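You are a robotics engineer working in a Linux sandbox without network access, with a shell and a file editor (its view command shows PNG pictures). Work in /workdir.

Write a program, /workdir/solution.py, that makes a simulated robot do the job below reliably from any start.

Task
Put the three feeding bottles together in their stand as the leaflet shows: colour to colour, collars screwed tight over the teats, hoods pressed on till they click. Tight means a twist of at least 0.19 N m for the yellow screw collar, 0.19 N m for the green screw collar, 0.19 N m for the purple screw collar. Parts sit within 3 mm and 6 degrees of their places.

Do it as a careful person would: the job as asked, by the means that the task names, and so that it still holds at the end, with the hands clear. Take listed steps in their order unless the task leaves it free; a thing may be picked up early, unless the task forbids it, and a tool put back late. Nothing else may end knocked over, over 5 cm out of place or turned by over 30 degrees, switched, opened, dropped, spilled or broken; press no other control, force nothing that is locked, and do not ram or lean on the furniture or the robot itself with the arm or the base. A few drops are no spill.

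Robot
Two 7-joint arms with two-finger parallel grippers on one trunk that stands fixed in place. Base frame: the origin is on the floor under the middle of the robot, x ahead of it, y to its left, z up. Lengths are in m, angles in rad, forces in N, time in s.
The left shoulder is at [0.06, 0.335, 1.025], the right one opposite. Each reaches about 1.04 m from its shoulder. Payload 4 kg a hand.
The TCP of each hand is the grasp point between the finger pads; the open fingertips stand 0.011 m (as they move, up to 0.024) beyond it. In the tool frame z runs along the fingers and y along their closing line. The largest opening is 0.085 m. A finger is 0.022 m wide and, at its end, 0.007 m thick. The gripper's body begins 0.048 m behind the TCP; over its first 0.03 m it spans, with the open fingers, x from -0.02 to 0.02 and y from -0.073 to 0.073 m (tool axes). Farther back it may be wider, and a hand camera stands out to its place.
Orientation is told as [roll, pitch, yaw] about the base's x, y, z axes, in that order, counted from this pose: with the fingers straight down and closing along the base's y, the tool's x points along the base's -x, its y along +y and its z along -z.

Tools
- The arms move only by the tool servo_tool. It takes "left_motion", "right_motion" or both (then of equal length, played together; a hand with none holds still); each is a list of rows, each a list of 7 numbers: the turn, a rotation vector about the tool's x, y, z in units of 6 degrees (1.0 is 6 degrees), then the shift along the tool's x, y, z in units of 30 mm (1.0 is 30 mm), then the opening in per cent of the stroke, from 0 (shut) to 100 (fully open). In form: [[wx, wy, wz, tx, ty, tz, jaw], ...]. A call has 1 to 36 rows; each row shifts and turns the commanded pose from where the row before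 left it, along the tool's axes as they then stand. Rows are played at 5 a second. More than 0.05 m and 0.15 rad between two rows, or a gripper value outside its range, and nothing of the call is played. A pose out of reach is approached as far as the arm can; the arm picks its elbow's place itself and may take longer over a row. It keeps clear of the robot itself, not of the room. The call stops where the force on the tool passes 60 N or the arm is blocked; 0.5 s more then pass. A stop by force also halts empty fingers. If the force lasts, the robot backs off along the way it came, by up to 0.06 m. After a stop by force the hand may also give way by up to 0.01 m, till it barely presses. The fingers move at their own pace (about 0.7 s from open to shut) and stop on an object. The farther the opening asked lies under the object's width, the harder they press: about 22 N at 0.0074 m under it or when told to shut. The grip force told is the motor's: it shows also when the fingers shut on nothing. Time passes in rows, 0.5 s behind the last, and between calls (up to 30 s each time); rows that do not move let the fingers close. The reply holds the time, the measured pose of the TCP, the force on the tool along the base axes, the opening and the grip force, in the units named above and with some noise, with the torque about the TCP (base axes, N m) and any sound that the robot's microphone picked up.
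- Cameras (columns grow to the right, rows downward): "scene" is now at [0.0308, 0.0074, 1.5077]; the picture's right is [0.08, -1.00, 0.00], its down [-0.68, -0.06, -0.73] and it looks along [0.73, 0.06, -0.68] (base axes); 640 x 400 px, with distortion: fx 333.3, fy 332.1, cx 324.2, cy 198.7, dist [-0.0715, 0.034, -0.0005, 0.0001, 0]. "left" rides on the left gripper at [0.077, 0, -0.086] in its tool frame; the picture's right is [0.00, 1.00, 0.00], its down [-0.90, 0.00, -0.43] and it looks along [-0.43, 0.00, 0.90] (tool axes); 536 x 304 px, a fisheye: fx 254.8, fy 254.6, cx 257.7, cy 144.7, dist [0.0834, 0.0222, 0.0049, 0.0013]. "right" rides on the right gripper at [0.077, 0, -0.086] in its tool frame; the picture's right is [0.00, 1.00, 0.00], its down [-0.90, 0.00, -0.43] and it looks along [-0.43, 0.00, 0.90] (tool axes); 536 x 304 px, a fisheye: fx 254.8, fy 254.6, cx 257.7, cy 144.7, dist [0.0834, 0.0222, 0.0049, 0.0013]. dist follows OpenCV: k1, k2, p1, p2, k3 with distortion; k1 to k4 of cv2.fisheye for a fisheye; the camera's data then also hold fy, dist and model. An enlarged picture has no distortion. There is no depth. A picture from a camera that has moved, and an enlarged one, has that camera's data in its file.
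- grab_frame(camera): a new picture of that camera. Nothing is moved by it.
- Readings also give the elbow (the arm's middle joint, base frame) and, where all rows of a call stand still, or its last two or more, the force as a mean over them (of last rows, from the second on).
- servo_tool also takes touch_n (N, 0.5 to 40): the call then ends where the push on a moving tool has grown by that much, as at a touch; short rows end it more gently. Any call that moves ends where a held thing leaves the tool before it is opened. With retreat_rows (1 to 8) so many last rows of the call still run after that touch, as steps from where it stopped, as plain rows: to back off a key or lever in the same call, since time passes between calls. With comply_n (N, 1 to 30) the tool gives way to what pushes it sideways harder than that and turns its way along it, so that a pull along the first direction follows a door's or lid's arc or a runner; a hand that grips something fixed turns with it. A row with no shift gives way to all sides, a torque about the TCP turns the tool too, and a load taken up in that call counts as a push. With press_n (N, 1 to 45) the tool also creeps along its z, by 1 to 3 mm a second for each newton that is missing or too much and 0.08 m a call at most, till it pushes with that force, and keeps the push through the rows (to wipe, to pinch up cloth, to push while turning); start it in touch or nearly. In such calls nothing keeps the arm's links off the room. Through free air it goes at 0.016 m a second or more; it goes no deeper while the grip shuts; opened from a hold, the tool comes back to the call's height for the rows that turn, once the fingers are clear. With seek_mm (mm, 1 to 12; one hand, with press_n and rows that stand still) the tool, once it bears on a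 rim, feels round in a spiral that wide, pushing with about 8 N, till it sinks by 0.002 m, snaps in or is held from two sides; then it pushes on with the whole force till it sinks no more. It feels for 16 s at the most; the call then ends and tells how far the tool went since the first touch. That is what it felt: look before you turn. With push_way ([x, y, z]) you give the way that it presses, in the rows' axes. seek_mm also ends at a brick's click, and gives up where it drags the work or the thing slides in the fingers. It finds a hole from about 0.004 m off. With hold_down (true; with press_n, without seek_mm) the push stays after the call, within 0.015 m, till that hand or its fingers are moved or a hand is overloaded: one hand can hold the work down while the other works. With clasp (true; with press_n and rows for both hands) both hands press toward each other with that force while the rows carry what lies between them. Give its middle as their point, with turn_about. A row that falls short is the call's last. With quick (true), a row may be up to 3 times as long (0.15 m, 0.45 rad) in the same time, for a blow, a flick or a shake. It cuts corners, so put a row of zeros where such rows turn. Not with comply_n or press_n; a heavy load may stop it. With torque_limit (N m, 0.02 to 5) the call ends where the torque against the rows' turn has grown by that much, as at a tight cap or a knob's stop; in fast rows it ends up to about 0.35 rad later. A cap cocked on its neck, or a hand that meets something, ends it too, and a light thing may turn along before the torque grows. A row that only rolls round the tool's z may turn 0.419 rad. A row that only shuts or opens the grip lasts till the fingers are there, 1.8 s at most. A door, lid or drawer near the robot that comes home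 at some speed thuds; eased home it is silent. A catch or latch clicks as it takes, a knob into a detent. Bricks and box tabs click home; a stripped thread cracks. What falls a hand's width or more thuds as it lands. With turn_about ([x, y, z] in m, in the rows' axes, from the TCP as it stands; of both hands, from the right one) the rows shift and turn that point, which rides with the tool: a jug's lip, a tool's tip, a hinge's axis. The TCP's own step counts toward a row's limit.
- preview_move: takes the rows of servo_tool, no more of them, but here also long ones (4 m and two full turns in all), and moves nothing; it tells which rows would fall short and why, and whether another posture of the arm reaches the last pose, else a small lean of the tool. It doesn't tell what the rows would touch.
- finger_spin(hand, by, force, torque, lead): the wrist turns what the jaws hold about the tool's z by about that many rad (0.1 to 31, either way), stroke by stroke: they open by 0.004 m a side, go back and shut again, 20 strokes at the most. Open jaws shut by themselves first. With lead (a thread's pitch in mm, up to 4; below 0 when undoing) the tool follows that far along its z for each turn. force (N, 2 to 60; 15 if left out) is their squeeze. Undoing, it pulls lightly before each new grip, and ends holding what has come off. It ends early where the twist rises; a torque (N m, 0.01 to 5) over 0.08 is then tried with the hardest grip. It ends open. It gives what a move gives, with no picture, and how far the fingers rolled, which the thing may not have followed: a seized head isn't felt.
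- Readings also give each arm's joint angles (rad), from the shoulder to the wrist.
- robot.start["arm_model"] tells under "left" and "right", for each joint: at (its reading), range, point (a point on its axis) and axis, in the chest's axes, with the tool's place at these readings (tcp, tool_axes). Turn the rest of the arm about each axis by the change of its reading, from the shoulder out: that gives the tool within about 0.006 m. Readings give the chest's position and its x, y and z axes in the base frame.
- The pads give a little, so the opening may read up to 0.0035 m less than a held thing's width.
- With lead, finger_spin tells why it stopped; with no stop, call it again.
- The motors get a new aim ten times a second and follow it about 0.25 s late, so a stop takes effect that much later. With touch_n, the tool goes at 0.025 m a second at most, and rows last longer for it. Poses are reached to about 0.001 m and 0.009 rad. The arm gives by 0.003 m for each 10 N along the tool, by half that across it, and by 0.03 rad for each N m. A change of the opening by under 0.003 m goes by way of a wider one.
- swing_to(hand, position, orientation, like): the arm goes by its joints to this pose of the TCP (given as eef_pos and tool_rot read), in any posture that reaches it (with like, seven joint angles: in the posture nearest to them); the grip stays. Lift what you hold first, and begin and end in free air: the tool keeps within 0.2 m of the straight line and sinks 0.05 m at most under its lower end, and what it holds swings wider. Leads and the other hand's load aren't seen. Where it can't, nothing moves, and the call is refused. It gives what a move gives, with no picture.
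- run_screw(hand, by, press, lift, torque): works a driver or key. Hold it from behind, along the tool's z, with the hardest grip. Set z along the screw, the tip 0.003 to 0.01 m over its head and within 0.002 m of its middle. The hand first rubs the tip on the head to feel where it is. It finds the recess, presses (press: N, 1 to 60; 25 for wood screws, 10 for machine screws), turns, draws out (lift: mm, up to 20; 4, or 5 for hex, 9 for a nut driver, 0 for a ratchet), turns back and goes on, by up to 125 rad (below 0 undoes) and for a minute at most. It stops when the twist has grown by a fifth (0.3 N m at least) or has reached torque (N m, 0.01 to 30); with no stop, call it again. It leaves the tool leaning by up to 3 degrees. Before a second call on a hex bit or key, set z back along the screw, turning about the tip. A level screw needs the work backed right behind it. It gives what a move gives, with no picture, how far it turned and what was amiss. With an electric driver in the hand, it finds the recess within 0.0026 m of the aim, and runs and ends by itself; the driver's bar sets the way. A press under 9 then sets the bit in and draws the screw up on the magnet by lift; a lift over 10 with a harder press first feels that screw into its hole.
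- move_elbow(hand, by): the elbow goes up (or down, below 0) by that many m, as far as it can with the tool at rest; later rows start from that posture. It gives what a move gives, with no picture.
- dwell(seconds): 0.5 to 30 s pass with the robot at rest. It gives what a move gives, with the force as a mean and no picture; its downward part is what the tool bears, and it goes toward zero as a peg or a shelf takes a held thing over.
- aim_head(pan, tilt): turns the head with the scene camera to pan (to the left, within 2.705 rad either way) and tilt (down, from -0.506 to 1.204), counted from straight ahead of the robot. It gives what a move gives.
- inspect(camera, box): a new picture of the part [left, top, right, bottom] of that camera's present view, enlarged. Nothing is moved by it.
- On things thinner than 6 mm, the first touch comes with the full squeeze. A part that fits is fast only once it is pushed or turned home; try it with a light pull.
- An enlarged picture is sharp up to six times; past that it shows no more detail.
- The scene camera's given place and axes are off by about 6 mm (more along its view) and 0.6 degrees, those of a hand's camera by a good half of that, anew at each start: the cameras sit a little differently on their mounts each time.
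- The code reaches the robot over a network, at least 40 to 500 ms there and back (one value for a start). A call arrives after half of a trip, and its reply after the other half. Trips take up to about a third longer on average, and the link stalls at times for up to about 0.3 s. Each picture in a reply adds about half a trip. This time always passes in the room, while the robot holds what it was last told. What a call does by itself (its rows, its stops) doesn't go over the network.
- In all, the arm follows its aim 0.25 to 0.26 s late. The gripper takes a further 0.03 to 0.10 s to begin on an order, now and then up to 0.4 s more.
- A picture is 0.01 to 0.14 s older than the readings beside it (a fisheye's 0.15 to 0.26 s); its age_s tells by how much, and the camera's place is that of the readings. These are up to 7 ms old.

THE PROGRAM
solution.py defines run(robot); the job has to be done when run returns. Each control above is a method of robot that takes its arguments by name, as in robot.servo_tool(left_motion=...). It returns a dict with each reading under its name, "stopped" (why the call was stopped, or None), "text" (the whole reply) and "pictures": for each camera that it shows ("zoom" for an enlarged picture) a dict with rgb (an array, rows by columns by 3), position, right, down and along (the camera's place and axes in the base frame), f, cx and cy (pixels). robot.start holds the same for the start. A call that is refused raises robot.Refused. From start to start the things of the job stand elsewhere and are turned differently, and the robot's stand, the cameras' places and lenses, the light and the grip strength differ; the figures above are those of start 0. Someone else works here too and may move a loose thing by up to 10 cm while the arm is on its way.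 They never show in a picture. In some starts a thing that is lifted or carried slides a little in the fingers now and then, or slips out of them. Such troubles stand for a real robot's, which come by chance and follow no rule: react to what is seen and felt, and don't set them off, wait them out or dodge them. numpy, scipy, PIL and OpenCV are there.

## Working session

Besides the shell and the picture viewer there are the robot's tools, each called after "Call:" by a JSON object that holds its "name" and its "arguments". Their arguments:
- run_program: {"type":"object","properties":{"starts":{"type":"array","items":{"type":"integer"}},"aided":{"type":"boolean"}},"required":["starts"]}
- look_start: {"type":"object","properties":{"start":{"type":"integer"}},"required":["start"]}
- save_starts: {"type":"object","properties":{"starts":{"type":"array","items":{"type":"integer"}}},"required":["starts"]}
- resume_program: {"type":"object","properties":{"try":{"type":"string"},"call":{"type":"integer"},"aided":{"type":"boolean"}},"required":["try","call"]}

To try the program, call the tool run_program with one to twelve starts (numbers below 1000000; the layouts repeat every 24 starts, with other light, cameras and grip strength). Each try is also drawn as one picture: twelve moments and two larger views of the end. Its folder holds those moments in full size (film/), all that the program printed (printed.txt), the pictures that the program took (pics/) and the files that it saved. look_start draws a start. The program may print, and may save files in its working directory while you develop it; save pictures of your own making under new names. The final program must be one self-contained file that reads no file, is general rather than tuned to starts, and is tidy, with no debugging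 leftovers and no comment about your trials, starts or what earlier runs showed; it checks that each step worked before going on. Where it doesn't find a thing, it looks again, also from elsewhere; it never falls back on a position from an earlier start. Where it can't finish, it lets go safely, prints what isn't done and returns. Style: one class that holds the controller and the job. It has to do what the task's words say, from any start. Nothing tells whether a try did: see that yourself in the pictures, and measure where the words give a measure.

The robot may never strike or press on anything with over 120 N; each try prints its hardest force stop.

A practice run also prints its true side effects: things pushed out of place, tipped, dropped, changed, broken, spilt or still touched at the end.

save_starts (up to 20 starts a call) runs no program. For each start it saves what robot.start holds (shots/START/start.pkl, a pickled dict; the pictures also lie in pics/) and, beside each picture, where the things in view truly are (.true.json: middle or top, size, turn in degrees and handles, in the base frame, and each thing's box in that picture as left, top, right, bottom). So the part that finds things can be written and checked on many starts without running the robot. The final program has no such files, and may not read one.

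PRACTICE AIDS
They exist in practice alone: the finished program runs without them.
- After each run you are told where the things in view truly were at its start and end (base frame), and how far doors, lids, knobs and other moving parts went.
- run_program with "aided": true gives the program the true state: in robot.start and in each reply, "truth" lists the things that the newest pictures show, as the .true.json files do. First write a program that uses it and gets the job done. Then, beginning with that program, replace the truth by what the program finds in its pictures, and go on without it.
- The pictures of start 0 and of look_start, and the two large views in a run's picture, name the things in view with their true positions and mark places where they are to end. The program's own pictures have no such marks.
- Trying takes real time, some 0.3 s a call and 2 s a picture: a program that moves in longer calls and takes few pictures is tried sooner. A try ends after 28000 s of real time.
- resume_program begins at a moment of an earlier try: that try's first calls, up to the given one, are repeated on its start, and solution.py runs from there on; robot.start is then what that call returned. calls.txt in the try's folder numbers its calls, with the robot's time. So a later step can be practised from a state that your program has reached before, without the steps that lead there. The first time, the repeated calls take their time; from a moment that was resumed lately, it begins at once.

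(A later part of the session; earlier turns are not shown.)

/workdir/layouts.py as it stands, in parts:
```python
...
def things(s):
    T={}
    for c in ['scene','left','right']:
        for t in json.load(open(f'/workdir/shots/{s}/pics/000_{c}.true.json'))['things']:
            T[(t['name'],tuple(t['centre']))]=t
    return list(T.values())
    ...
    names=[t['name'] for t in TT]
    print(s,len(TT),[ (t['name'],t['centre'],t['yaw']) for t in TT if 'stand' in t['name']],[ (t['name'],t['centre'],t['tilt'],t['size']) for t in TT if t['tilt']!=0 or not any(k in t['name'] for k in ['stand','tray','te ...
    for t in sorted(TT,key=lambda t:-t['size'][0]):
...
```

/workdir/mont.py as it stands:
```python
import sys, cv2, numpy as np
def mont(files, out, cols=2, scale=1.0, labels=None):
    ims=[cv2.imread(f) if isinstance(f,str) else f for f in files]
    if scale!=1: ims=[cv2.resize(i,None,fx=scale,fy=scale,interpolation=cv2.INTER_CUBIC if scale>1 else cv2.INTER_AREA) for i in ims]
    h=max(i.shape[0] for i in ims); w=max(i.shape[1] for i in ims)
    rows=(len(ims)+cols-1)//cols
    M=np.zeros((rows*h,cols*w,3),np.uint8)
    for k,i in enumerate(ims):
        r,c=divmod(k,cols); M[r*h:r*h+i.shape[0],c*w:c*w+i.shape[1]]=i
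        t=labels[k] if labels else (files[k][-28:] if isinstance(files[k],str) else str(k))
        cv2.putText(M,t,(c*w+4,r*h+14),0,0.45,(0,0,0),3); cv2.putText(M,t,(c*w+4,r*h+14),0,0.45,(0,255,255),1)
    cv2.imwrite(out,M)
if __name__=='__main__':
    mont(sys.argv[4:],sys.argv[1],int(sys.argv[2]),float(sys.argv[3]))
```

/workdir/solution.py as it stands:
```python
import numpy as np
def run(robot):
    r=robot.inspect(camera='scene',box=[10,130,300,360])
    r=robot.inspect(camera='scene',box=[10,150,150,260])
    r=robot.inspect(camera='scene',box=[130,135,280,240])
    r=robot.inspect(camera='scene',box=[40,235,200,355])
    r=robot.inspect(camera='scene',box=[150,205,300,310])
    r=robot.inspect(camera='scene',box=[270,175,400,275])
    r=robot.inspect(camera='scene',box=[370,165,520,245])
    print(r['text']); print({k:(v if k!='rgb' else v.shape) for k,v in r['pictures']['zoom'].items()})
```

```bash
cd /workdir; sed -i "s/t\['tilt'\]/t.get('tilt',0)/g" layouts.py; python3 layouts.py | tail -9; ls -R runs/003_start15 | head -40; cat runs/003_start15/calls.txt; python3 mont.py view/b.png 3 1 runs/003_start15/pics/00[1-7]*.png
```

```text
7 15 [('bottle stand', [0.61, 0.04, 0.915], -90.0)] [] [0.9, 0.904]
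8 16 [('bottle stand', [0.523, 0.028, 0.915], -89.0)] [('squeezed orange peel', [0.735, -0.2, 0.913], 0, [0.072, 0.072, 0.027])] [0.9, 0.904]
9 14 [('bottle stand', [0.61, 0.14, 0.915], -90.0)] [] [0.9, 0.904]
10 15 [('bottle stand', [0.61, 0.09, 0.915], -90.0)] [] [0.9, 0.904]
11 16 [('bottle stand', [0.63, -0.02, 0.915], -124.0)] [] [0.9, 0.904]
12 15 [('bottle stand', [0.659, 0.077, 0.915], -90.0)] [('squeezed orange peel', [0.835, -0.15, 0.913], 0, [0.072, 0.072, 0.027])] [0.9, 0.904]
13 15 [('bottle stand', [0.66, 0.14, 0.915], -90.0)] [] [0.9, 0.904]
14 16 [('bottle stand', [0.56, 0.14, 0.915], -90.0)] [('squeezed orange peel', [0.735, -0.1, 0.913], 0, [0.072, 0.072, 0.027])] [0.9, 0.904]
15 15 [('bottle stand', [0.61, 0.09, 0.915], -90.0)] [] [0.9, 0.904]
runs/003_start15:
calls.txt
film
film.png
pics
printed.txt
solution.py

runs/003_start15/film:
00_0s.png
01_0s.png
02_0s.png
03_0s.png
04_0s.png
05_0s.png
06_1s.png
07_1s.png
08_1s.png
09_1s.png
10_1s.png
11_1s.png

runs/003_start15/pics:
000_left.json
000_left.png
000_right.json
000_right.png
000_scene.json
000_scene.png
001_zoom.json
001_zoom.png
002_zoom.json
002_zoom.png
003_zoom.json
003_zoom.png
004_zoom.json
004_zoom.png
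005_zoom.json
005_zoom.png
006_zoom.json
1 0.1 s inspect
2 0.2 s inspect
3 0.3 s inspect
4 0.4 s inspect
5 0.5 s inspect
6 0.6 s inspect
7 0.8 s inspectTraceback (most recent call last):
  File "/workdir/layouts.py", line 18, in <module>
    print(s,len(TT),[ (t['name'],t['centre'],t['yaw']) for t in TT if 'stand' in t['name']],[ (t['name'],t['centre'],t.get('tilt',0),t['size']) for t in TT if t.get('tilt',0)!=0 or not any(k in t['name'] for k in ['stand','tray','teat','collar','hood','feeding bottle'])], sorted(set(t['foot_top_z'][0] for t in TT)))
                                                                                                                                     ~^^^^^^^^
KeyError: 'size'
```

```bash
cd /workdir; grep -o '{"name": "[^}]*}' shots/16/pics/*.true.json | grep -v size; sed -i "s/^            T\[(t\['name'\]/            if 'size' in t: T[(t['name']/" layouts.py; python3 layouts.py | tail -9
```

```text
shots/16/pics/000_left.true.json:{"name": "dishwasher program dial", "centre": [0.583, -0.236, 0.777], "handles": [[0.58, -0.236, 0.777]], "moves": "turns", "axis": [1.0, 0.0, 0.0], "pivot": [0.594, -0.236, 0.777], "now": 0.0, "shut_open": [0.0, 240.0], "box": [-22, 193, -13, 196]}
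shots/16/pics/000_right.true.json:{"name": "dishwasher program dial", "centre": [0.583, -0.236, 0.777], "handles": [[0.58, -0.236, 0.777]], "moves": "turns", "axis": [1.0, 0.0, 0.0], "pivot": [0.594, -0.236, 0.777], "now": 0.0, "shut_open": [0.0, 240.0]}
shots/16/pics/000_scene.true.json:{"name": "dishwasher program dial", "centre": [0.583, -0.236, 0.777], "handles": [[0.58, -0.236, 0.777]], "moves": "turns", "axis": [1.0, 0.0, 0.0], "pivot": [0.594, -0.236, 0.777], "now": 0.0, "shut_open": [0.0, 240.0]}
15 15 [('bottle stand', [0.61, 0.09, 0.915], -90.0)] [] [0.9, 0.904]
16 15 [('bottle stand', [0.61, 0.14, 0.915], -90.0)] [('squeezed orange peel', [0.785, -0.1, 0.913], 0, [0.072, 0.072, 0.027])] [0.9, 0.904]
17 16 [('bottle stand', [0.56, 0.14, 0.915], -90.0)] [] [0.9, 0.904]
18 16 [('bottle stand', [0.558, 0.196, 0.915], -93.0)] [('squeezed orange peel', [0.735, -0.05, 0.913], 0, [0.072, 0.072, 0.027]), ('orange half', [0.68, -0.338, 0.922], 0, [0.072, 0.069, 0.034])] [0.9, 0.904, 0.905]
19 14 [('bottle stand', [0.66, 0.04, 0.915], -90.0)] [] [0.9, 0.904]
20 14 [('bottle stand', [0.602, 0.186, 0.915], -90.0)] [] [0.9, 0.904]
21 15 [('bottle stand', [0.562, 0.038, 0.915], -88.0)] [] [0.9, 0.904]
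22 14 [('bottle stand', [0.61, 0.14, 0.915], -90.0)] [] [0.9, 0.904]
23 14 [('bottle stand', [0.666, 0.099, 0.915], -99.0)] [] [0.9, 0.904]
```

View /workdir/view/b.png

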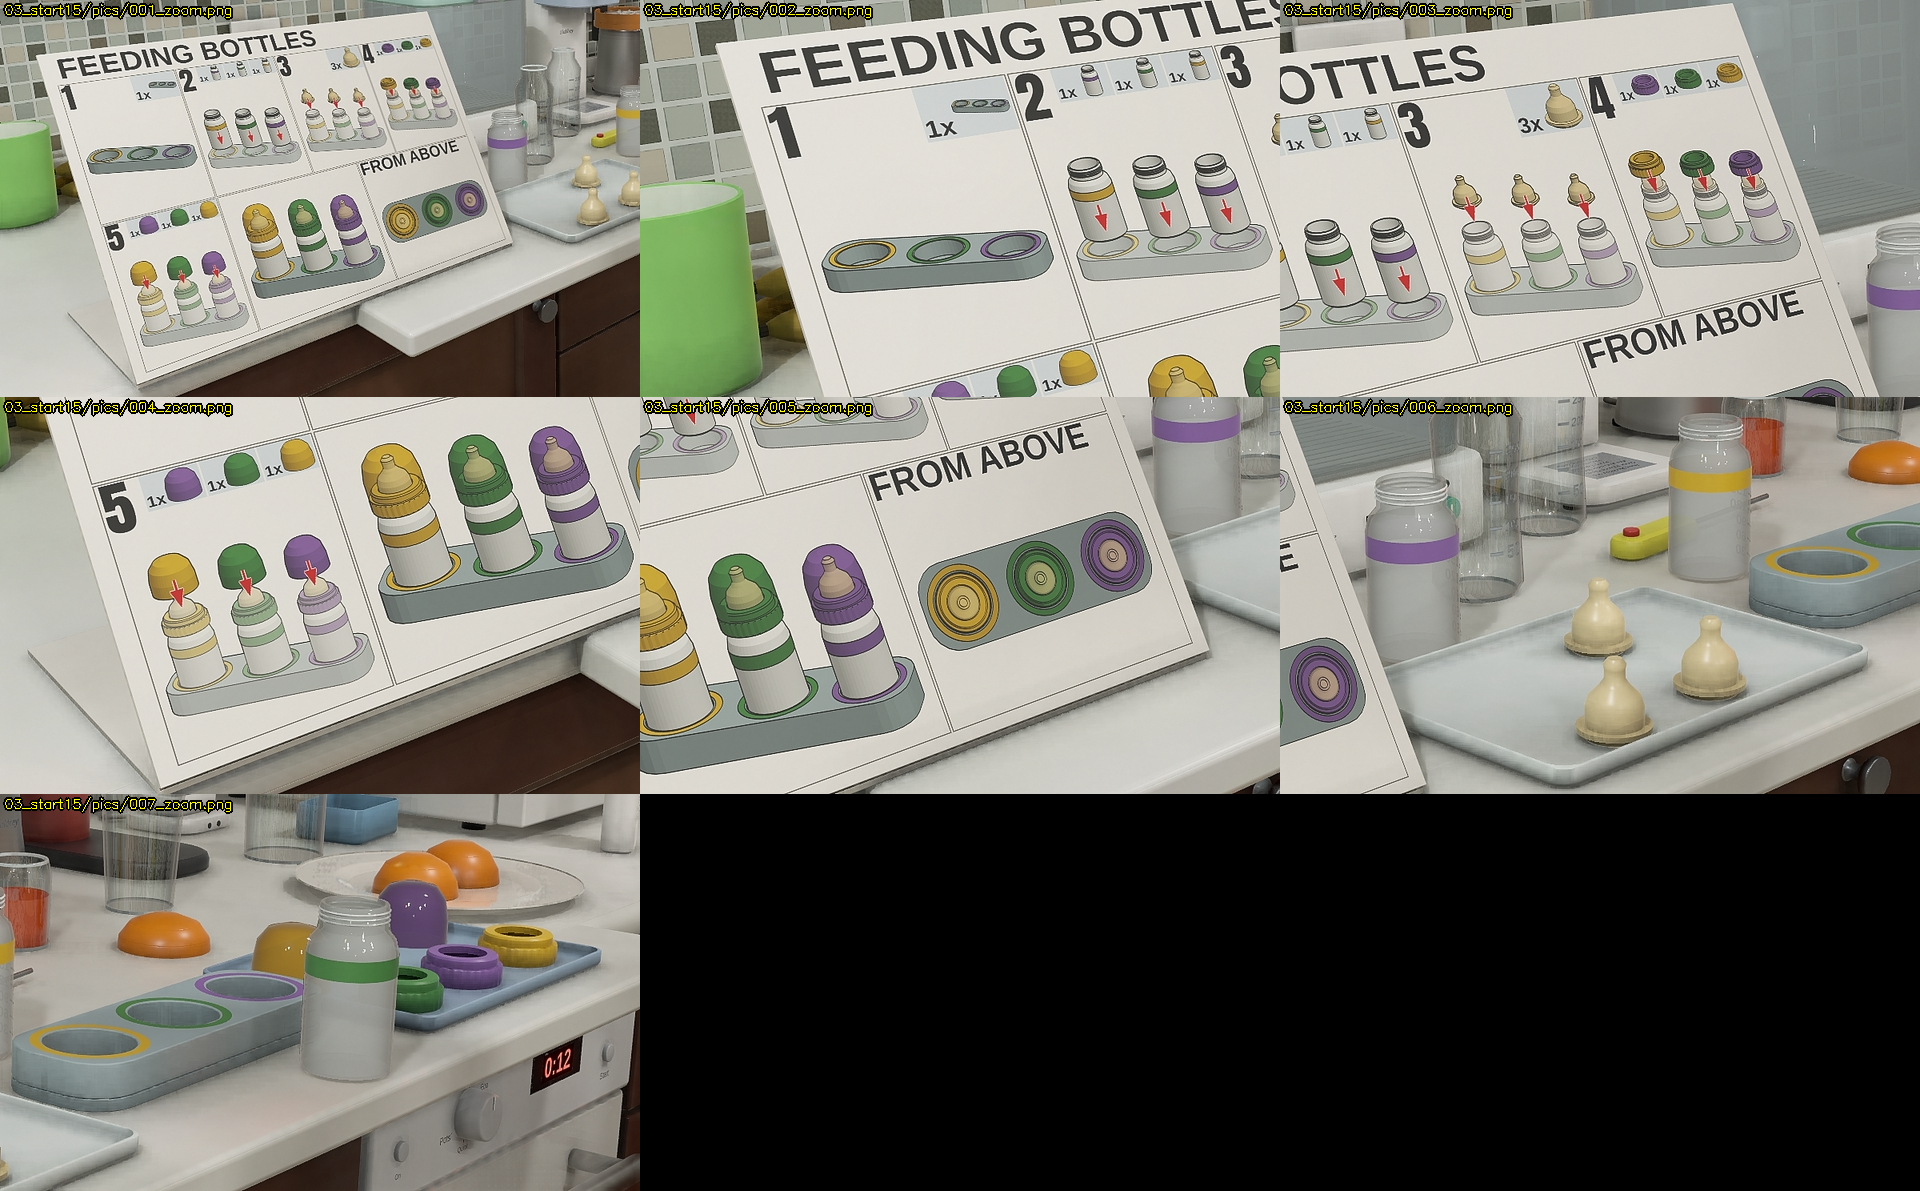

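View /workdir/view/a.png

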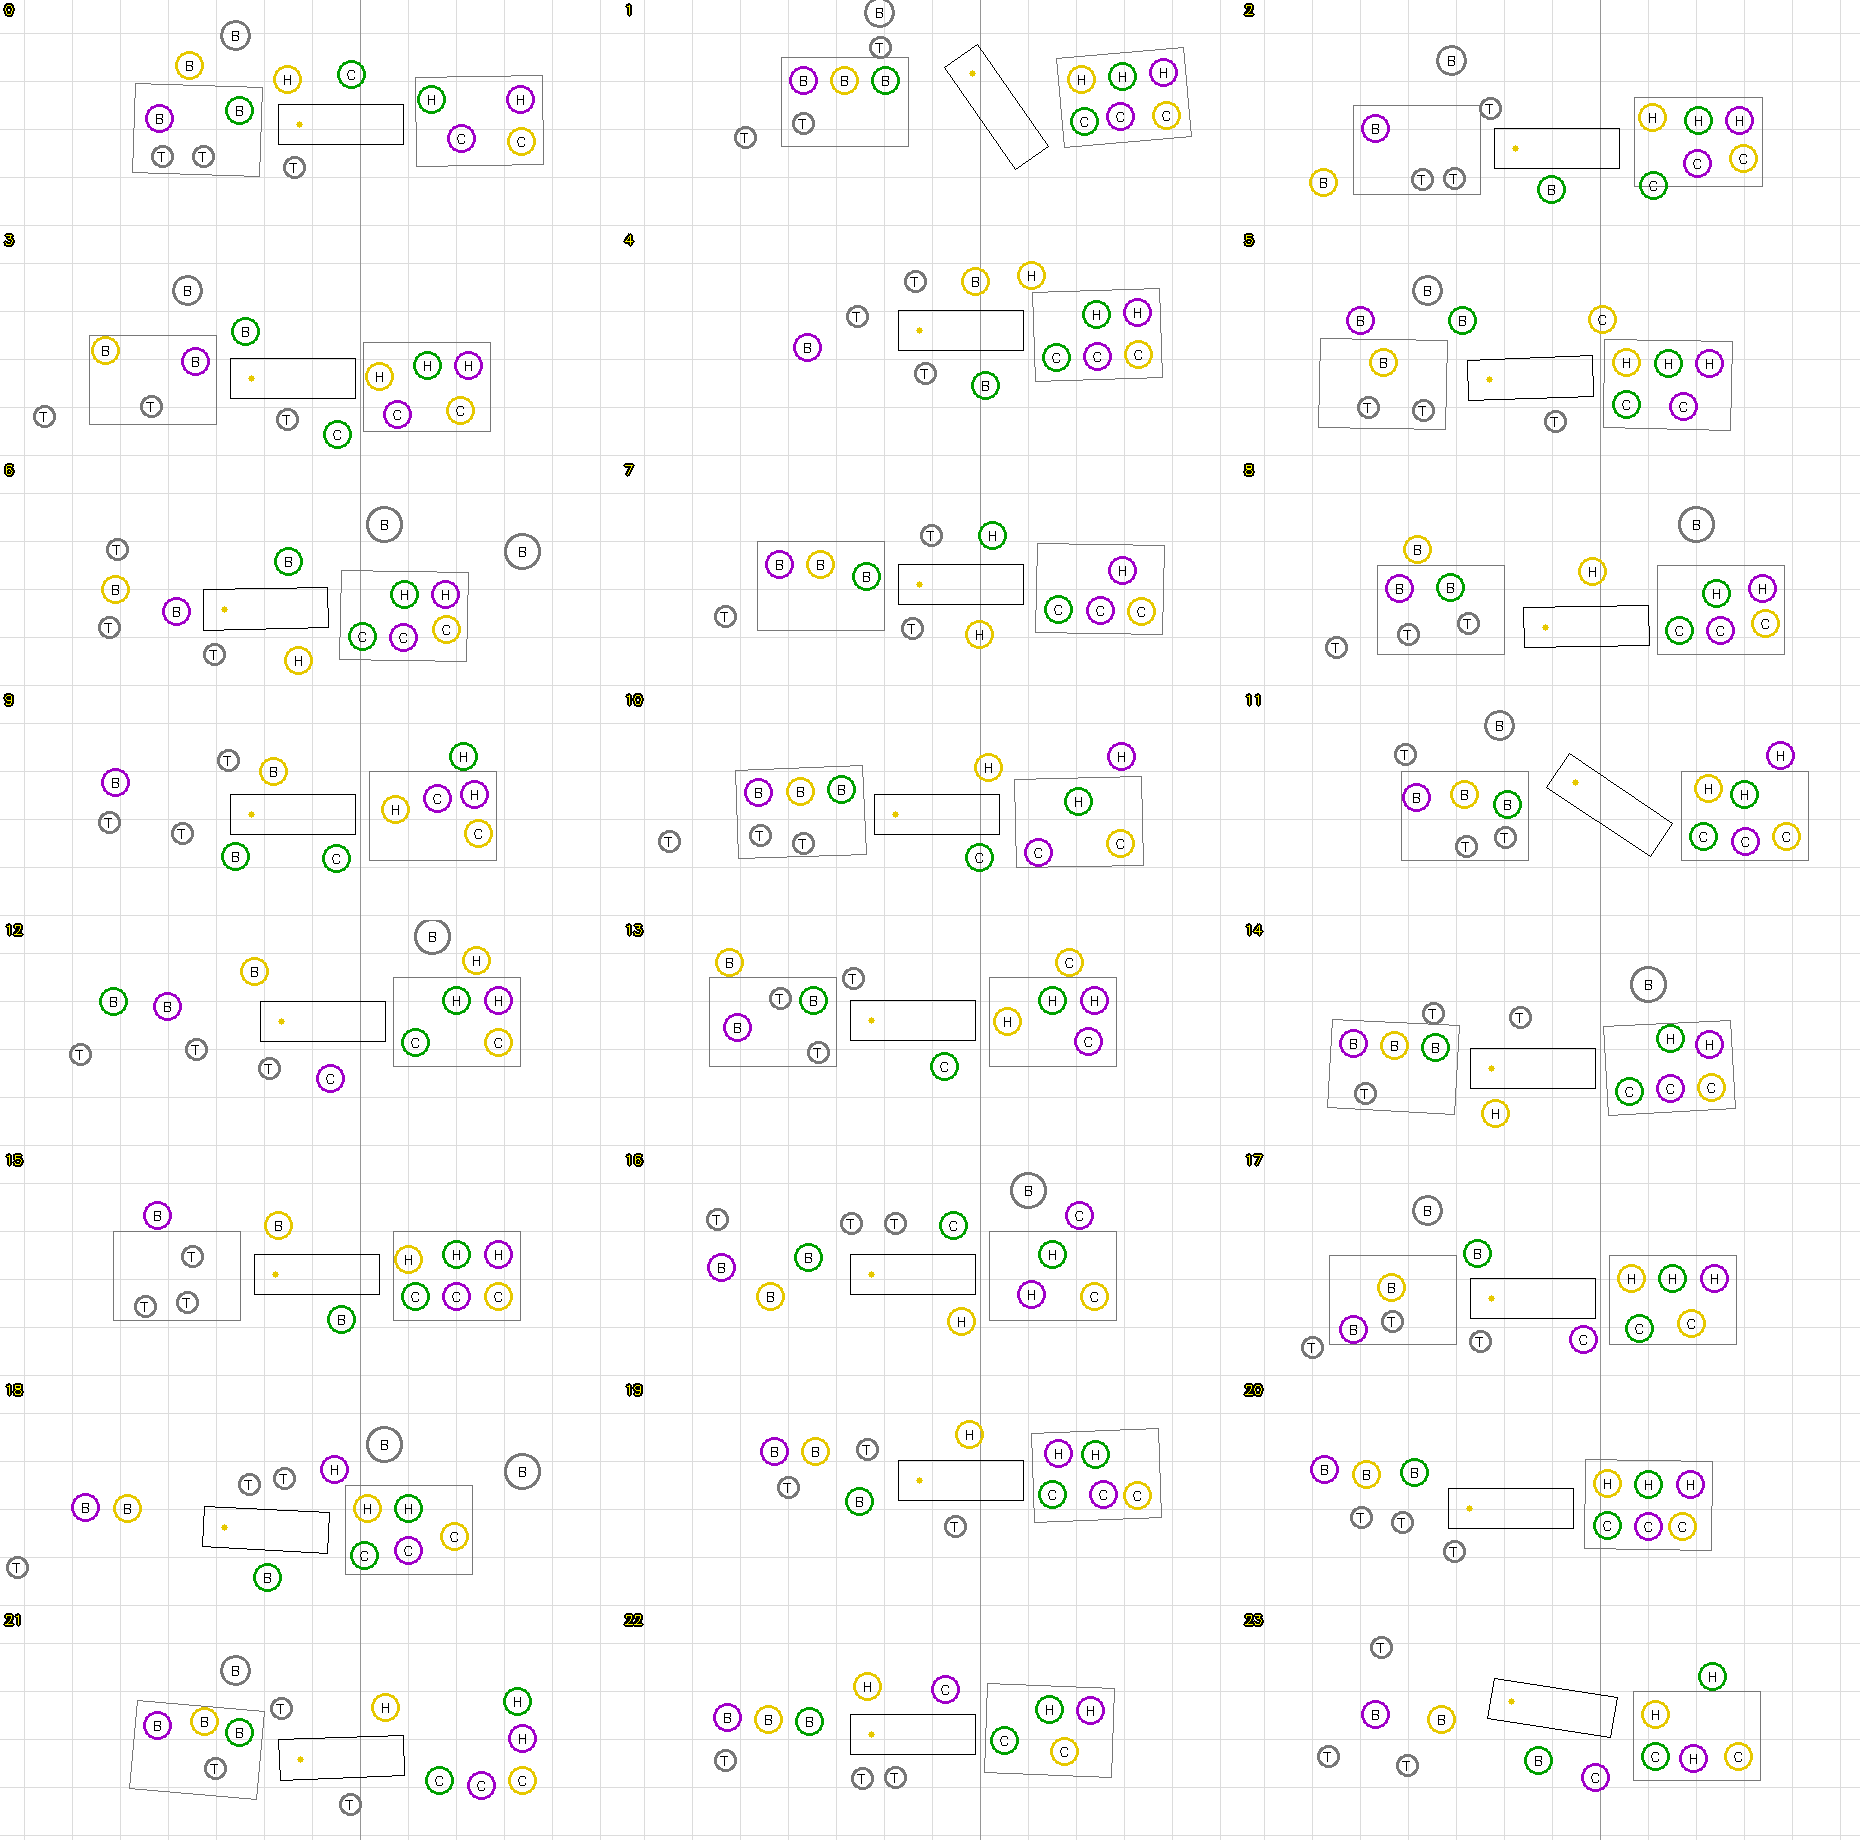

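```bash
cd /workdir; cat > devbase.py <<'E'
import time, json, pickle
import numpy as np, cv2
from scipy.spatial.transform import Rotation as Rot
np.set_printoptions(precision=4,suppress=True,linewidth=200)
R0=np.diag([-1.,1,-1])
def down(yaw=0,pitch=0,roll=0): return Rot.from_euler('xyz',[roll,pitch,yaw]).as_matrix()@R0
class Dev:
    def __init__(s,robot):
        s.robot=robot; s.r=robot.start; s.truth={}
        s.jaw={h:float(np.clip(s.r[h+'_opening']/0.085*100,0,100)) for h in('left','right')}
        s.take(s.r)
    def take(s,r,tag=None):
        if 'left_eef_pos' in r: s.r=r
        tr=r.get('truth')
        if tr:
            if isinstance(tr,dict): tr=tr.get('things',tr)
            s.last_truth=tr
            for t in tr: s.truth[t['name']]=t
        return r
    def pose(s,h):
        return np.array(s.r[h+'_eef_pos']), Rot.from_euler('xyz',s.r[h+'_tool_rot']).as_matrix()@R0
    def rows(s,h,ways,jaw=None,step=0.045,turn=0.14):
        p,R=s.pose(h); rows=[]
        if jaw is not None: s.jaw[h]=jaw
        for p1,R1 in ways:
            p1=np.array(p1,float)
            if R1 is None: R1=R
            rv=Rot.from_matrix(R.T@R1).as_rotvec()
            n=max(1,int(np.ceil(max(np.linalg.norm(p1-p)/step,np.linalg.norm(rv)/turn))))
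            d=(p1-p)/n
            for i in range(n):
                rows.append([*(rv/n/np.radians(6)),*(R.T@d/0.03),s.jaw[h]])
                R=R@Rot.from_rotvec(rv/n).as_matrix()
            p=p1
        return [[float(v) for v in r] for r in rows]
    def play(s,h,rows,tag='',**k):
        for i in range(0,len(rows),36):
            t=time.time()
            r=s.take(s.robot.servo_tool(**{h+'_motion':rows[i:i+36]},**k))
            s.show(h,tag,r,t)
            if r['stopped']: break
        return r
    def show(s,h,tag,r,t=None):
        std=('clock','left_','right_','chest','head')
        extra=[l for l in r['text'].split('\n') if not l.startswith(std)]
        print(f"[{r.get('clock')}] {h} {tag}",r[h+'_eef_pos'],r[h+'_tool_rot'],'F',r[h+'_contact_force'],'T',r[h+'_torque'],'o',r[h+'_opening'],'g',r[h+'_gripper_force'],r['stopped'],extra,f'{time.time()-t:.1f}s' if t else '',flush=True)
    def go(s,h,p,R=None,jaw=None,step=0.045,tag='',turn=0.14,**k):
        return s.play(h,s.rows(h,[(p,R)],jaw,step,turn),tag,**k)
    def grip(s,h,jaw,n=1,**k):
        s.jaw[h]=jaw
        return s.play(h,[[0,0,0,0,0,0,jaw]]*n,'grip',**k)
    def call(s,name,h,**k):
        t=time.time(); r=s.take(getattr(s.robot,name)(**k)); s.show(h,name,r,t); return r
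    def snap(s,cam,box=None):
        r=s.robot.inspect(camera=cam,box=box) if box else s.robot.grab_frame(camera=cam)
        s.take(r); return r
    def tell(s,*names):
        for t in s.last_truth:
            if any(n in t['name'] for n in names): print('   TRUE',t['name'],t['centre'],t.get('yaw'),t.get('tilt'),t.get('foot_top_z'))
E
cat > exp1.py <<'E'
def run(robot):
    d=Dev(robot)
    print(type(robot.start['truth']), dir(robot))
    b=np.array(d.truth['green feeding bottle']['centre'])
    r=d.go('left',[b[0],b[1],1.12],down(),tag='over')
    print(r.keys(), r['pictures'].keys(), type(r['pictures'])); print(r['text'])
    t=time.time(); r=d.snap('left'); print(time.time()-t, r.keys(), r['text'])
    t=time.time(); r=d.snap('left',[170,60,350,240]); print(time.time()-t, r.keys(), r['text'],{k:(v if k!='rgb' else v.shape) for k,v in r['pictures']['zoom'].items()})
    d.go('left',[b[0],b[1],1.012-0.025],down(),tag='down',step=0.02)
    d.grip('left',0)
    d.snap('left')
    d.go('left',[b[0],b[1],1.06],down(),tag='up')
    d.snap('left'); d.tell('green feeding')
    d.go('left',[0.61,0.04,1.06],down(),tag='over')
    d.snap('left'); d.tell('green feeding')
    d.go('left',[0.61,0.04,0.97],down(),tag='in',touch_n=4,step=0.02)
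    d.snap('left'); d.tell('green feeding','stand')
    p,R=d.pose('left')
    d.go('left',p,down(-0.6),tag='twist',torque_limit=0.3,turn=0.05)
    d.snap('left'); d.tell('green feeding','stand')
    d.go('left',p,down(0),tag='twist',torque_limit=0.3,turn=0.05)
    d.grip('left',85)
    d.go('left',[0.61,0.04,1.08],down(),tag='up')
    d.snap('left'); d.tell('green feeding','stand')
    d.snap('left',[170,60,350,240])
    d.go('left',[0.61,0.136+0.0,1.08],down(),tag='up')
    d.snap('left',[170,60,350,240])
E
cat devbase.py exp1.py > solution.py
```

```text
(no output)
```

Call:
{"name": "run_program", "arguments": {"starts": [0], "aided": true}}

```text
start 0: the program ran to its end; ended at 23 s after 21 calls; force stops 0; side effects: none; picture: runs/004_start0/film.png
truly, at the start (base frame, m): bottle stand middle [0.61, 0.04, 0.915], turned -90.0 degrees; yellow feeding bottle middle [0.734, 0.355, 0.954], turned 73.0 degrees; wide teat middle [0.544, 0.412, 0.926], turned 15.0 degrees; green feeding bottle middle [0.64, 0.251, 0.958], turned -92.0 degrees; wide teat middle [0.543, 0.327, 0.926], turned 164.0 degrees; purple feeding bottle middle [0.624, 0.418, 0.958], turned -93.0 degrees; wide teat middle [0.522, 0.136, 0.922], turned -69.0 degrees; yellow screw collar middle [0.575, -0.336, 0.914], turned -89.0 degrees; yellow bottle hood middle [0.705, 0.151, 0.923], turned 87.0 degrees; green screw collar middle [0.715, 0.017, 0.91], turned -174.0 degrees; green bottle hood middle [0.663, -0.148, 0.927], turned -167.0 degrees; purple screw collar middle [0.581, -0.211, 0.914], turned 169.0 degrees; purple bottle hood middle [0.663, -0.335, 0.927], turned -89.0 degrees; collar tray middle [0.618, -0.249, 0.906], turned -89.0 degrees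; bottle tray middle [0.599, 0.338, 0.906], turned -92.0 degrees; clear feeding bottle middle [0.795, 0.26, 0.975], turned -90.0 degrees
truly, at the end (base frame, m): bottle stand middle [0.61, 0.04, 0.915], turned -90.0 degrees; yellow feeding bottle middle [0.734, 0.355, 0.954], turned 73.0 degrees; wide teat middle [0.544, 0.412, 0.926], turned 15.0 degrees; green feeding bottle middle [0.619, 0.039, 0.971], turned -96.0 degrees; wide teat middle [0.543, 0.327, 0.926], turned 164.0 degrees; purple feeding bottle middle [0.624, 0.418, 0.958], turned -93.0 degrees; wide teat middle [0.522, 0.136, 0.922], turned -69.0 degrees; yellow screw collar middle [0.575, -0.336, 0.914], turned -89.0 degrees; yellow bottle hood middle [0.705, 0.151, 0.923], turned 87.0 degrees; green screw collar middle [0.715, 0.017, 0.91], turned -174.0 degrees; green bottle hood middle [0.663, -0.148, 0.927], turned -167.0 degrees; purple screw collar middle [0.581, -0.211, 0.914], turned 169.0 degrees; purple bottle hood middle [0.663, -0.335, 0.927], turned -89.0 degrees; probe thermometer power button middle [0.777, 0.128, 0.917], slid to -0.0 (shut 0.0, open 0.002); probe thermometer middle [0.786, 0.046, 0.908], turned -84.0 degrees; clear feeding bottle middle [0.795, 0.26, 0.975], turned -90.0 degrees
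truly, parts that move: steam steriliser start button slides from 0 (shut) to 3 (open) mm: -0 at the start, -0 to -0 on the way, -0 at the end; probe thermometer power button slides from 0 (shut) to 2 (open) mm: -0 at the start, -0 to -0 on the way, -0 at the end; formula water dispenser amount dial turns from 0 (shut) to 110 (open) degrees: 0 at the start, 0 to 0 on the way, 0 at the end
llow a turn about the tool's z of: [0.349, -6.283]"] 1.4s
[7.0] left up [0.6393, 0.2501, 1.0592] [0.0, 0.0, 0.0] F [0.1, -0.2, -1.6] T [-0.03, 0.01, 0.0] o 0.056 g 21.6 None ["left joints allow a turn about the tool's z of: [0.175, -6.283]"] 1.1s
   TRUE green feeding bottle [0.637, 0.25, 1.031] -92.0 0 [0.977, 1.085]
[8.8] left over [0.6102, 0.0411, 1.0602] [0.007, -0.002, 0.004] F [0.1, 0.0, 0.4] T [-0.02, 0.08, 0.0] o 0.056 g 21.8 None ["left joints allow a turn about the tool's z of: [0.524, -5.76]"] 1.4s
   TRUE green feeding bottle [0.608, 0.041, 1.032] -92.0 0 [0.978, 1.086]
[12.1] left in [0.611, 0.0402, 1.0097] [0.002, -0.005, 0.003] F [0.8, -0.6, -0.1] T [-0.02, 0.01, 0.0] o 0.056 g 21.8 stopped in row 4 (left hand): the force on the tool changed by as much as was asked; the commanded pose now lies on the row's line, as far along as the tool got ["left joints allow a turn about the tool's z of: [0.524, -5.934]", "stopped in row 4 (left hand): the force on the tool changed by as much as was asked; the commanded pose now lies on the row's line, as far along as the tool got"] 2.5s
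   TRUE bottle stand [0.61, 0.04, 0.915] -90.0 0 [0.9, 0.93]
   TRUE green feeding bottle [0.609, 0.04, 0.982] -92.0 0 [0.928, 1.036]
[15.4] left twist [0.6104, 0.04, 1.0106] [-0.003, -0.002, -0.602] F [0.2, -0.2, 0.3] T [-0.09, 0.02, 0.02] o 0.056 g 21.0 None ["left joints allow a turn about the tool's z of: [0.0, -6.283]"] 2.9s
   TRUE bottle stand [0.61, 0.04, 0.915] -90.0 0 [0.9, 0.93]
   TRUE green feeding bottle [0.608, 0.041, 0.983] -126.0 0 [0.928, 1.037]
[18.8] left twist [0.611, 0.0409, 1.01] [0.005, -0.002, -0.003] F [1.7, 0.0, 2.5] T [0.07, -0.1, 0.01] o 0.056 g 21.9 None ["left joints allow a turn about the tool's z of: [0.698, -5.934]"] 3.2s
[19.8] left grip [0.6103, 0.0405, 1.0086] [0.003, 0.007, -0.006] F [0.0, -0.1, -0.4] T [0.04, -0.04, -0.02] o 0.0719 g 0.0 None ["left joints allow a turn about the tool's z of: [0.698, -5.934]"] 0.9s
[20.9] left up [0.6103, 0.0394, 1.0811] [-0.002, -0.005, 0.002] F [-0.9, -0.6, 0.2] T [-0.01, -0.03, -0.01] o 0.0719 g 0.0 None ["left joints allow a turn about the tool's z of: [0.524, -5.76]"] 0.6s
   TRUE bottle stand [0.61, 0.04, 0.915] -90.0 0 [0.9, 0.93]
   TRUE green feeding bottle [0.619, 0.039, 0.971] -96.0 12 [0.912, 1.03]
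[22.4] left up [0.61, 0.1363, 1.0793] [-0.004, 0.004, 0.0] F [-0.9, -0.6, -0.3] T [0.0, -0.01, -0.04] o 0.0719 g 0.1 None ["left joints allow a turn about the tool's z of: [0.524, -6.109]"] 0.9s
```

```bash
cd /workdir; R=$(ls -d runs/* | tail -1); cat $R/printed.txt; ls $R/pics
```

```text
<class 'list'> ['Refused', '__class__', '__delattr__', '__dict__', '__dir__', '__doc__', '__eq__', '__firstlineno__', '__format__', '__ge__', '__getattr__', '__getattribute__', '__getstate__', '__gt__', '__hash__', '__init__', '__init_subclass__', '__le__', '__lt__', '__module__', '__ne__', '__new__', '__reduce__', '__reduce_ex__', '__repr__', '__setattr__', '__sizeof__', '__static_attributes__', '__str__', '__subclasshook__', '__weakref__', '_answer', '_n', 'start']
[1.9] left over [0.6381, 0.2526, 1.1197] [-0.004, 0.002, -0.002] F [-1.0, -1.0, 0.2] T [0.04, 0.0, 0.03] o 0.0849 g 0.1 None ["left joints allow a turn about the tool's z of: [0.175, -6.283]"] 1.2s
dict_keys(['stopped', 'text', 'clock', 'left_eef_pos', 'left_tool_rot', 'left_contact_force', 'left_torque', 'left_opening', 'left_gripper_force', 'left_joint angles', 'left_elbow', 'right_eef_pos', 'right_tool_rot', 'right_contact_force', 'right_torque', 'right_opening', 'right_gripper_force', 'right_joint angles', 'right_elbow', "left joints allow a turn about the tool's z of", 'chest position', 'chest axes', 'head pan, tilt', 'truth', 'pictures']) dict_keys([]) <class 'dict'>
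clock: 1.9
left_eef_pos: [0.6381, 0.2526, 1.1197]
left_tool_rot: [-0.004, 0.002, -0.002]
left_contact_force: [-1.0, -1.0, 0.2]
left_torque: [0.04, 0.0, 0.03]
left_opening: 0.0849
left_gripper_force: 0.1
left_joint angles: [0.019, 0.77, -0.435, 0.517, 0.311, 1.89, 2.902]
left_elbow: [0.3521, 0.3308, 1.3303]
right_eef_pos: [0.4119, -0.2043, 1.125]
right_tool_rot: [0.0, -0.002, 0.0]
right_contact_force: [0.5, 0.1, -1.3]
right_torque: [0.0, 0.0, 0.02]
right_opening: 0.0855
right_gripper_force: 0.1
right_joint angles: [-0.478, 0.291, -1.112, 1.428, 0.26, 1.58, 2.527]
right_elbow: [0.1598, -0.3908, 1.4278]
left joints allow a turn about the tool's z of: [0.175, -6.283]
chest position: [-0.0001, -0.0002, 1.0247]
chest axes: [[1.0, 0.0, 0.0001], [0.0, 1.0, 0.0001], [-0.0001, -0.0001, 1.0]]
head pan, tilt: [0.086, 0.75]
1.3041813373565674 dict_keys(['stopped', 'text', 'taken', 'truth', 'pictures']) taken
1.1649198532104492 dict_keys(['stopped', 'text', '2.78 times; it has an f, cx and cy of its own', 'truth', 'pictures']) 2.78 times; it has an f, cx and cy of its own {'position': array([0.5615, 0.2526, 1.2053]), 'right': array([ 0.0006,  1.    , -0.0004]), 'down': array([ 0.9028, -0.0003,  0.4301]), 'along': array([ 0.4301, -0.0006, -0.9028]), 'f': 709.3, 'cx': 260.4, 'cy': 251.1, 'age_s': 0.189, 'rgb': (536, 536, 3)}
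[4.2] left down [0.6427, 0.2497, 0.986] [0.0, 0.0, 0.0] F [-0.5, -0.2, 0.3] T [-0.01, 0.02, 0.05] o 0.0849 g 0.1 None ["left joints allow a turn about the tool's z of: [0.349, -6.283]"] 1.1s
[5.9] left grip [0.6424, 0.2493, 0.986] [0.0, 0.0, 0.0] F [-0.1, -0.2, -1.1] T [0.0, 0.02, 0.02] o 0.056 g 21.4 None ["left joints allow a turn about the tool's z of: [0.349, -6.283]"] 1.4s
[7.0] left up [0.6393, 0.2501, 1.0592] [0.0, 0.0, 0.0] F [0.1, -0.2, -1.6] T [-0.03, 0.01, 0.0] o 0.056 g 21.6 None ["left joints allow a turn about the tool's z of: [0.175, -6.283]"] 1.1s
   TRUE green feeding bottle [0.637, 0.25, 1.031] -92.0 0 [0.977, 1.085]
[8.8] left over [0.6102, 0.0411, 1.0602] [0.007, -0.002, 0.004] F [0.1, 0.0, 0.4] T [-0.02, 0.08, 0.0] o 0.056 g 21.8 None ["left joints allow a turn about the tool's z of: [0.524, -5.76]"] 1.4s
   TRUE green feeding bottle [0.608, 0.041, 1.032] -92.0 0 [0.978, 1.086]
[12.1] left in [0.611, 0.0402, 1.0097] [0.002, -0.005, 0.003] F [0.8, -0.6, -0.1] T [-0.02, 0.01, 0.0] o 0.056 g 21.8 stopped in row 4 (left hand): the force on the tool changed by as much as was asked; the commanded pose now lies on the row's line, as far along as the tool got ["left joints allow a turn about the tool's z of: [0.524, -5.934]", "stopped in row 4 (left hand): the force on the tool changed by as much as was asked; the commanded pose now lies on the row's line, as far along as the tool got"] 2.5s
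   TRUE bottle stand [0.61, 0.04, 0.915] -90.0 0 [0.9, 0.93]
   TRUE green feeding bottle [0.609, 0.04, 0.982] -92.0 0 [0.928, 1.036]
[15.4] left twist [0.6104, 0.04, 1.0106] [-0.003, -0.002, -0.602] F [0.2, -0.2, 0.3] T [-0.09, 0.02, 0.02] o 0.056 g 21.0 None ["left joints allow a turn about the tool's z of: [0.0, -6.283]"] 2.9s
   TRUE bottle stand [0.61, 0.04, 0.915] -90.0 0 [0.9, 0.93]
   TRUE green feeding bottle [0.608, 0.041, 0.983] -126.0 0 [0.928, 1.037]
[18.8] left twist [0.611, 0.0409, 1.01] [0.005, -0.002, -0.003] F [1.7, 0.0, 2.5] T [0.07, -0.1, 0.01] o 0.056 g 21.9 None ["left joints allow a turn about the tool's z of: [0.698, -5.934]"] 3.2s
[19.8] left grip [0.6103, 0.0405, 1.0086] [0.003, 0.007, -0.006] F [0.0, -0.1, -0.4] T [0.04, -0.04, -0.02] o 0.0719 g 0.0 None ["left joints allow a turn about the tool's z of: [0.698, -5.934]"] 0.9s
[20.9] left up [0.6103, 0.0394, 1.0811] [-0.002, -0.005, 0.002] F [-0.9, -0.6, 0.2] T [-0.01, -0.03, -0.01] o 0.0719 g 0.0 None ["left joints allow a turn about the tool's z of: [0.524, -5.76]"] 0.6s
   TRUE bottle stand [0.61, 0.04, 0.915] -90.0 0 [0.9, 0.93]
   TRUE green feeding bottle [0.619, 0.039, 0.971] -96.0 12 [0.912, 1.03]
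[22.4] left up [0.61, 0.1363, 1.0793] [-0.004, 0.004, 0.0] F [-0.9, -0.6, -0.3] T [0.0, -0.01, -0.04] o 0.0719 g 0.1 None ["left joints allow a turn about the tool's z of: [0.524, -6.109]"] 0.9s
000_left.json
000_left.png
000_right.json
000_right.png
000_scene.json
000_scene.png
002_left.json
002_left.png
003_zoom.json
003_zoom.png
007_left.json
007_left.png
009_left.json
009_left.png
011_left.json
011_left.png
014_left.json
014_left.png
016_left.json
016_left.png
021_left.json
021_left.png
022_zoom.json
022_zoom.png
024_zoom.json
024_zoom.png
```

```bash
cd /workdir; R=$(ls -d runs/* | tail -1); python3 mont.py view/b.png 3 1.15 $R/pics/0{02,07,11,14,21}_left.png $R/pics/00[0]_left.png $R/pics/*zoom.png
```

```text
(no output)
```

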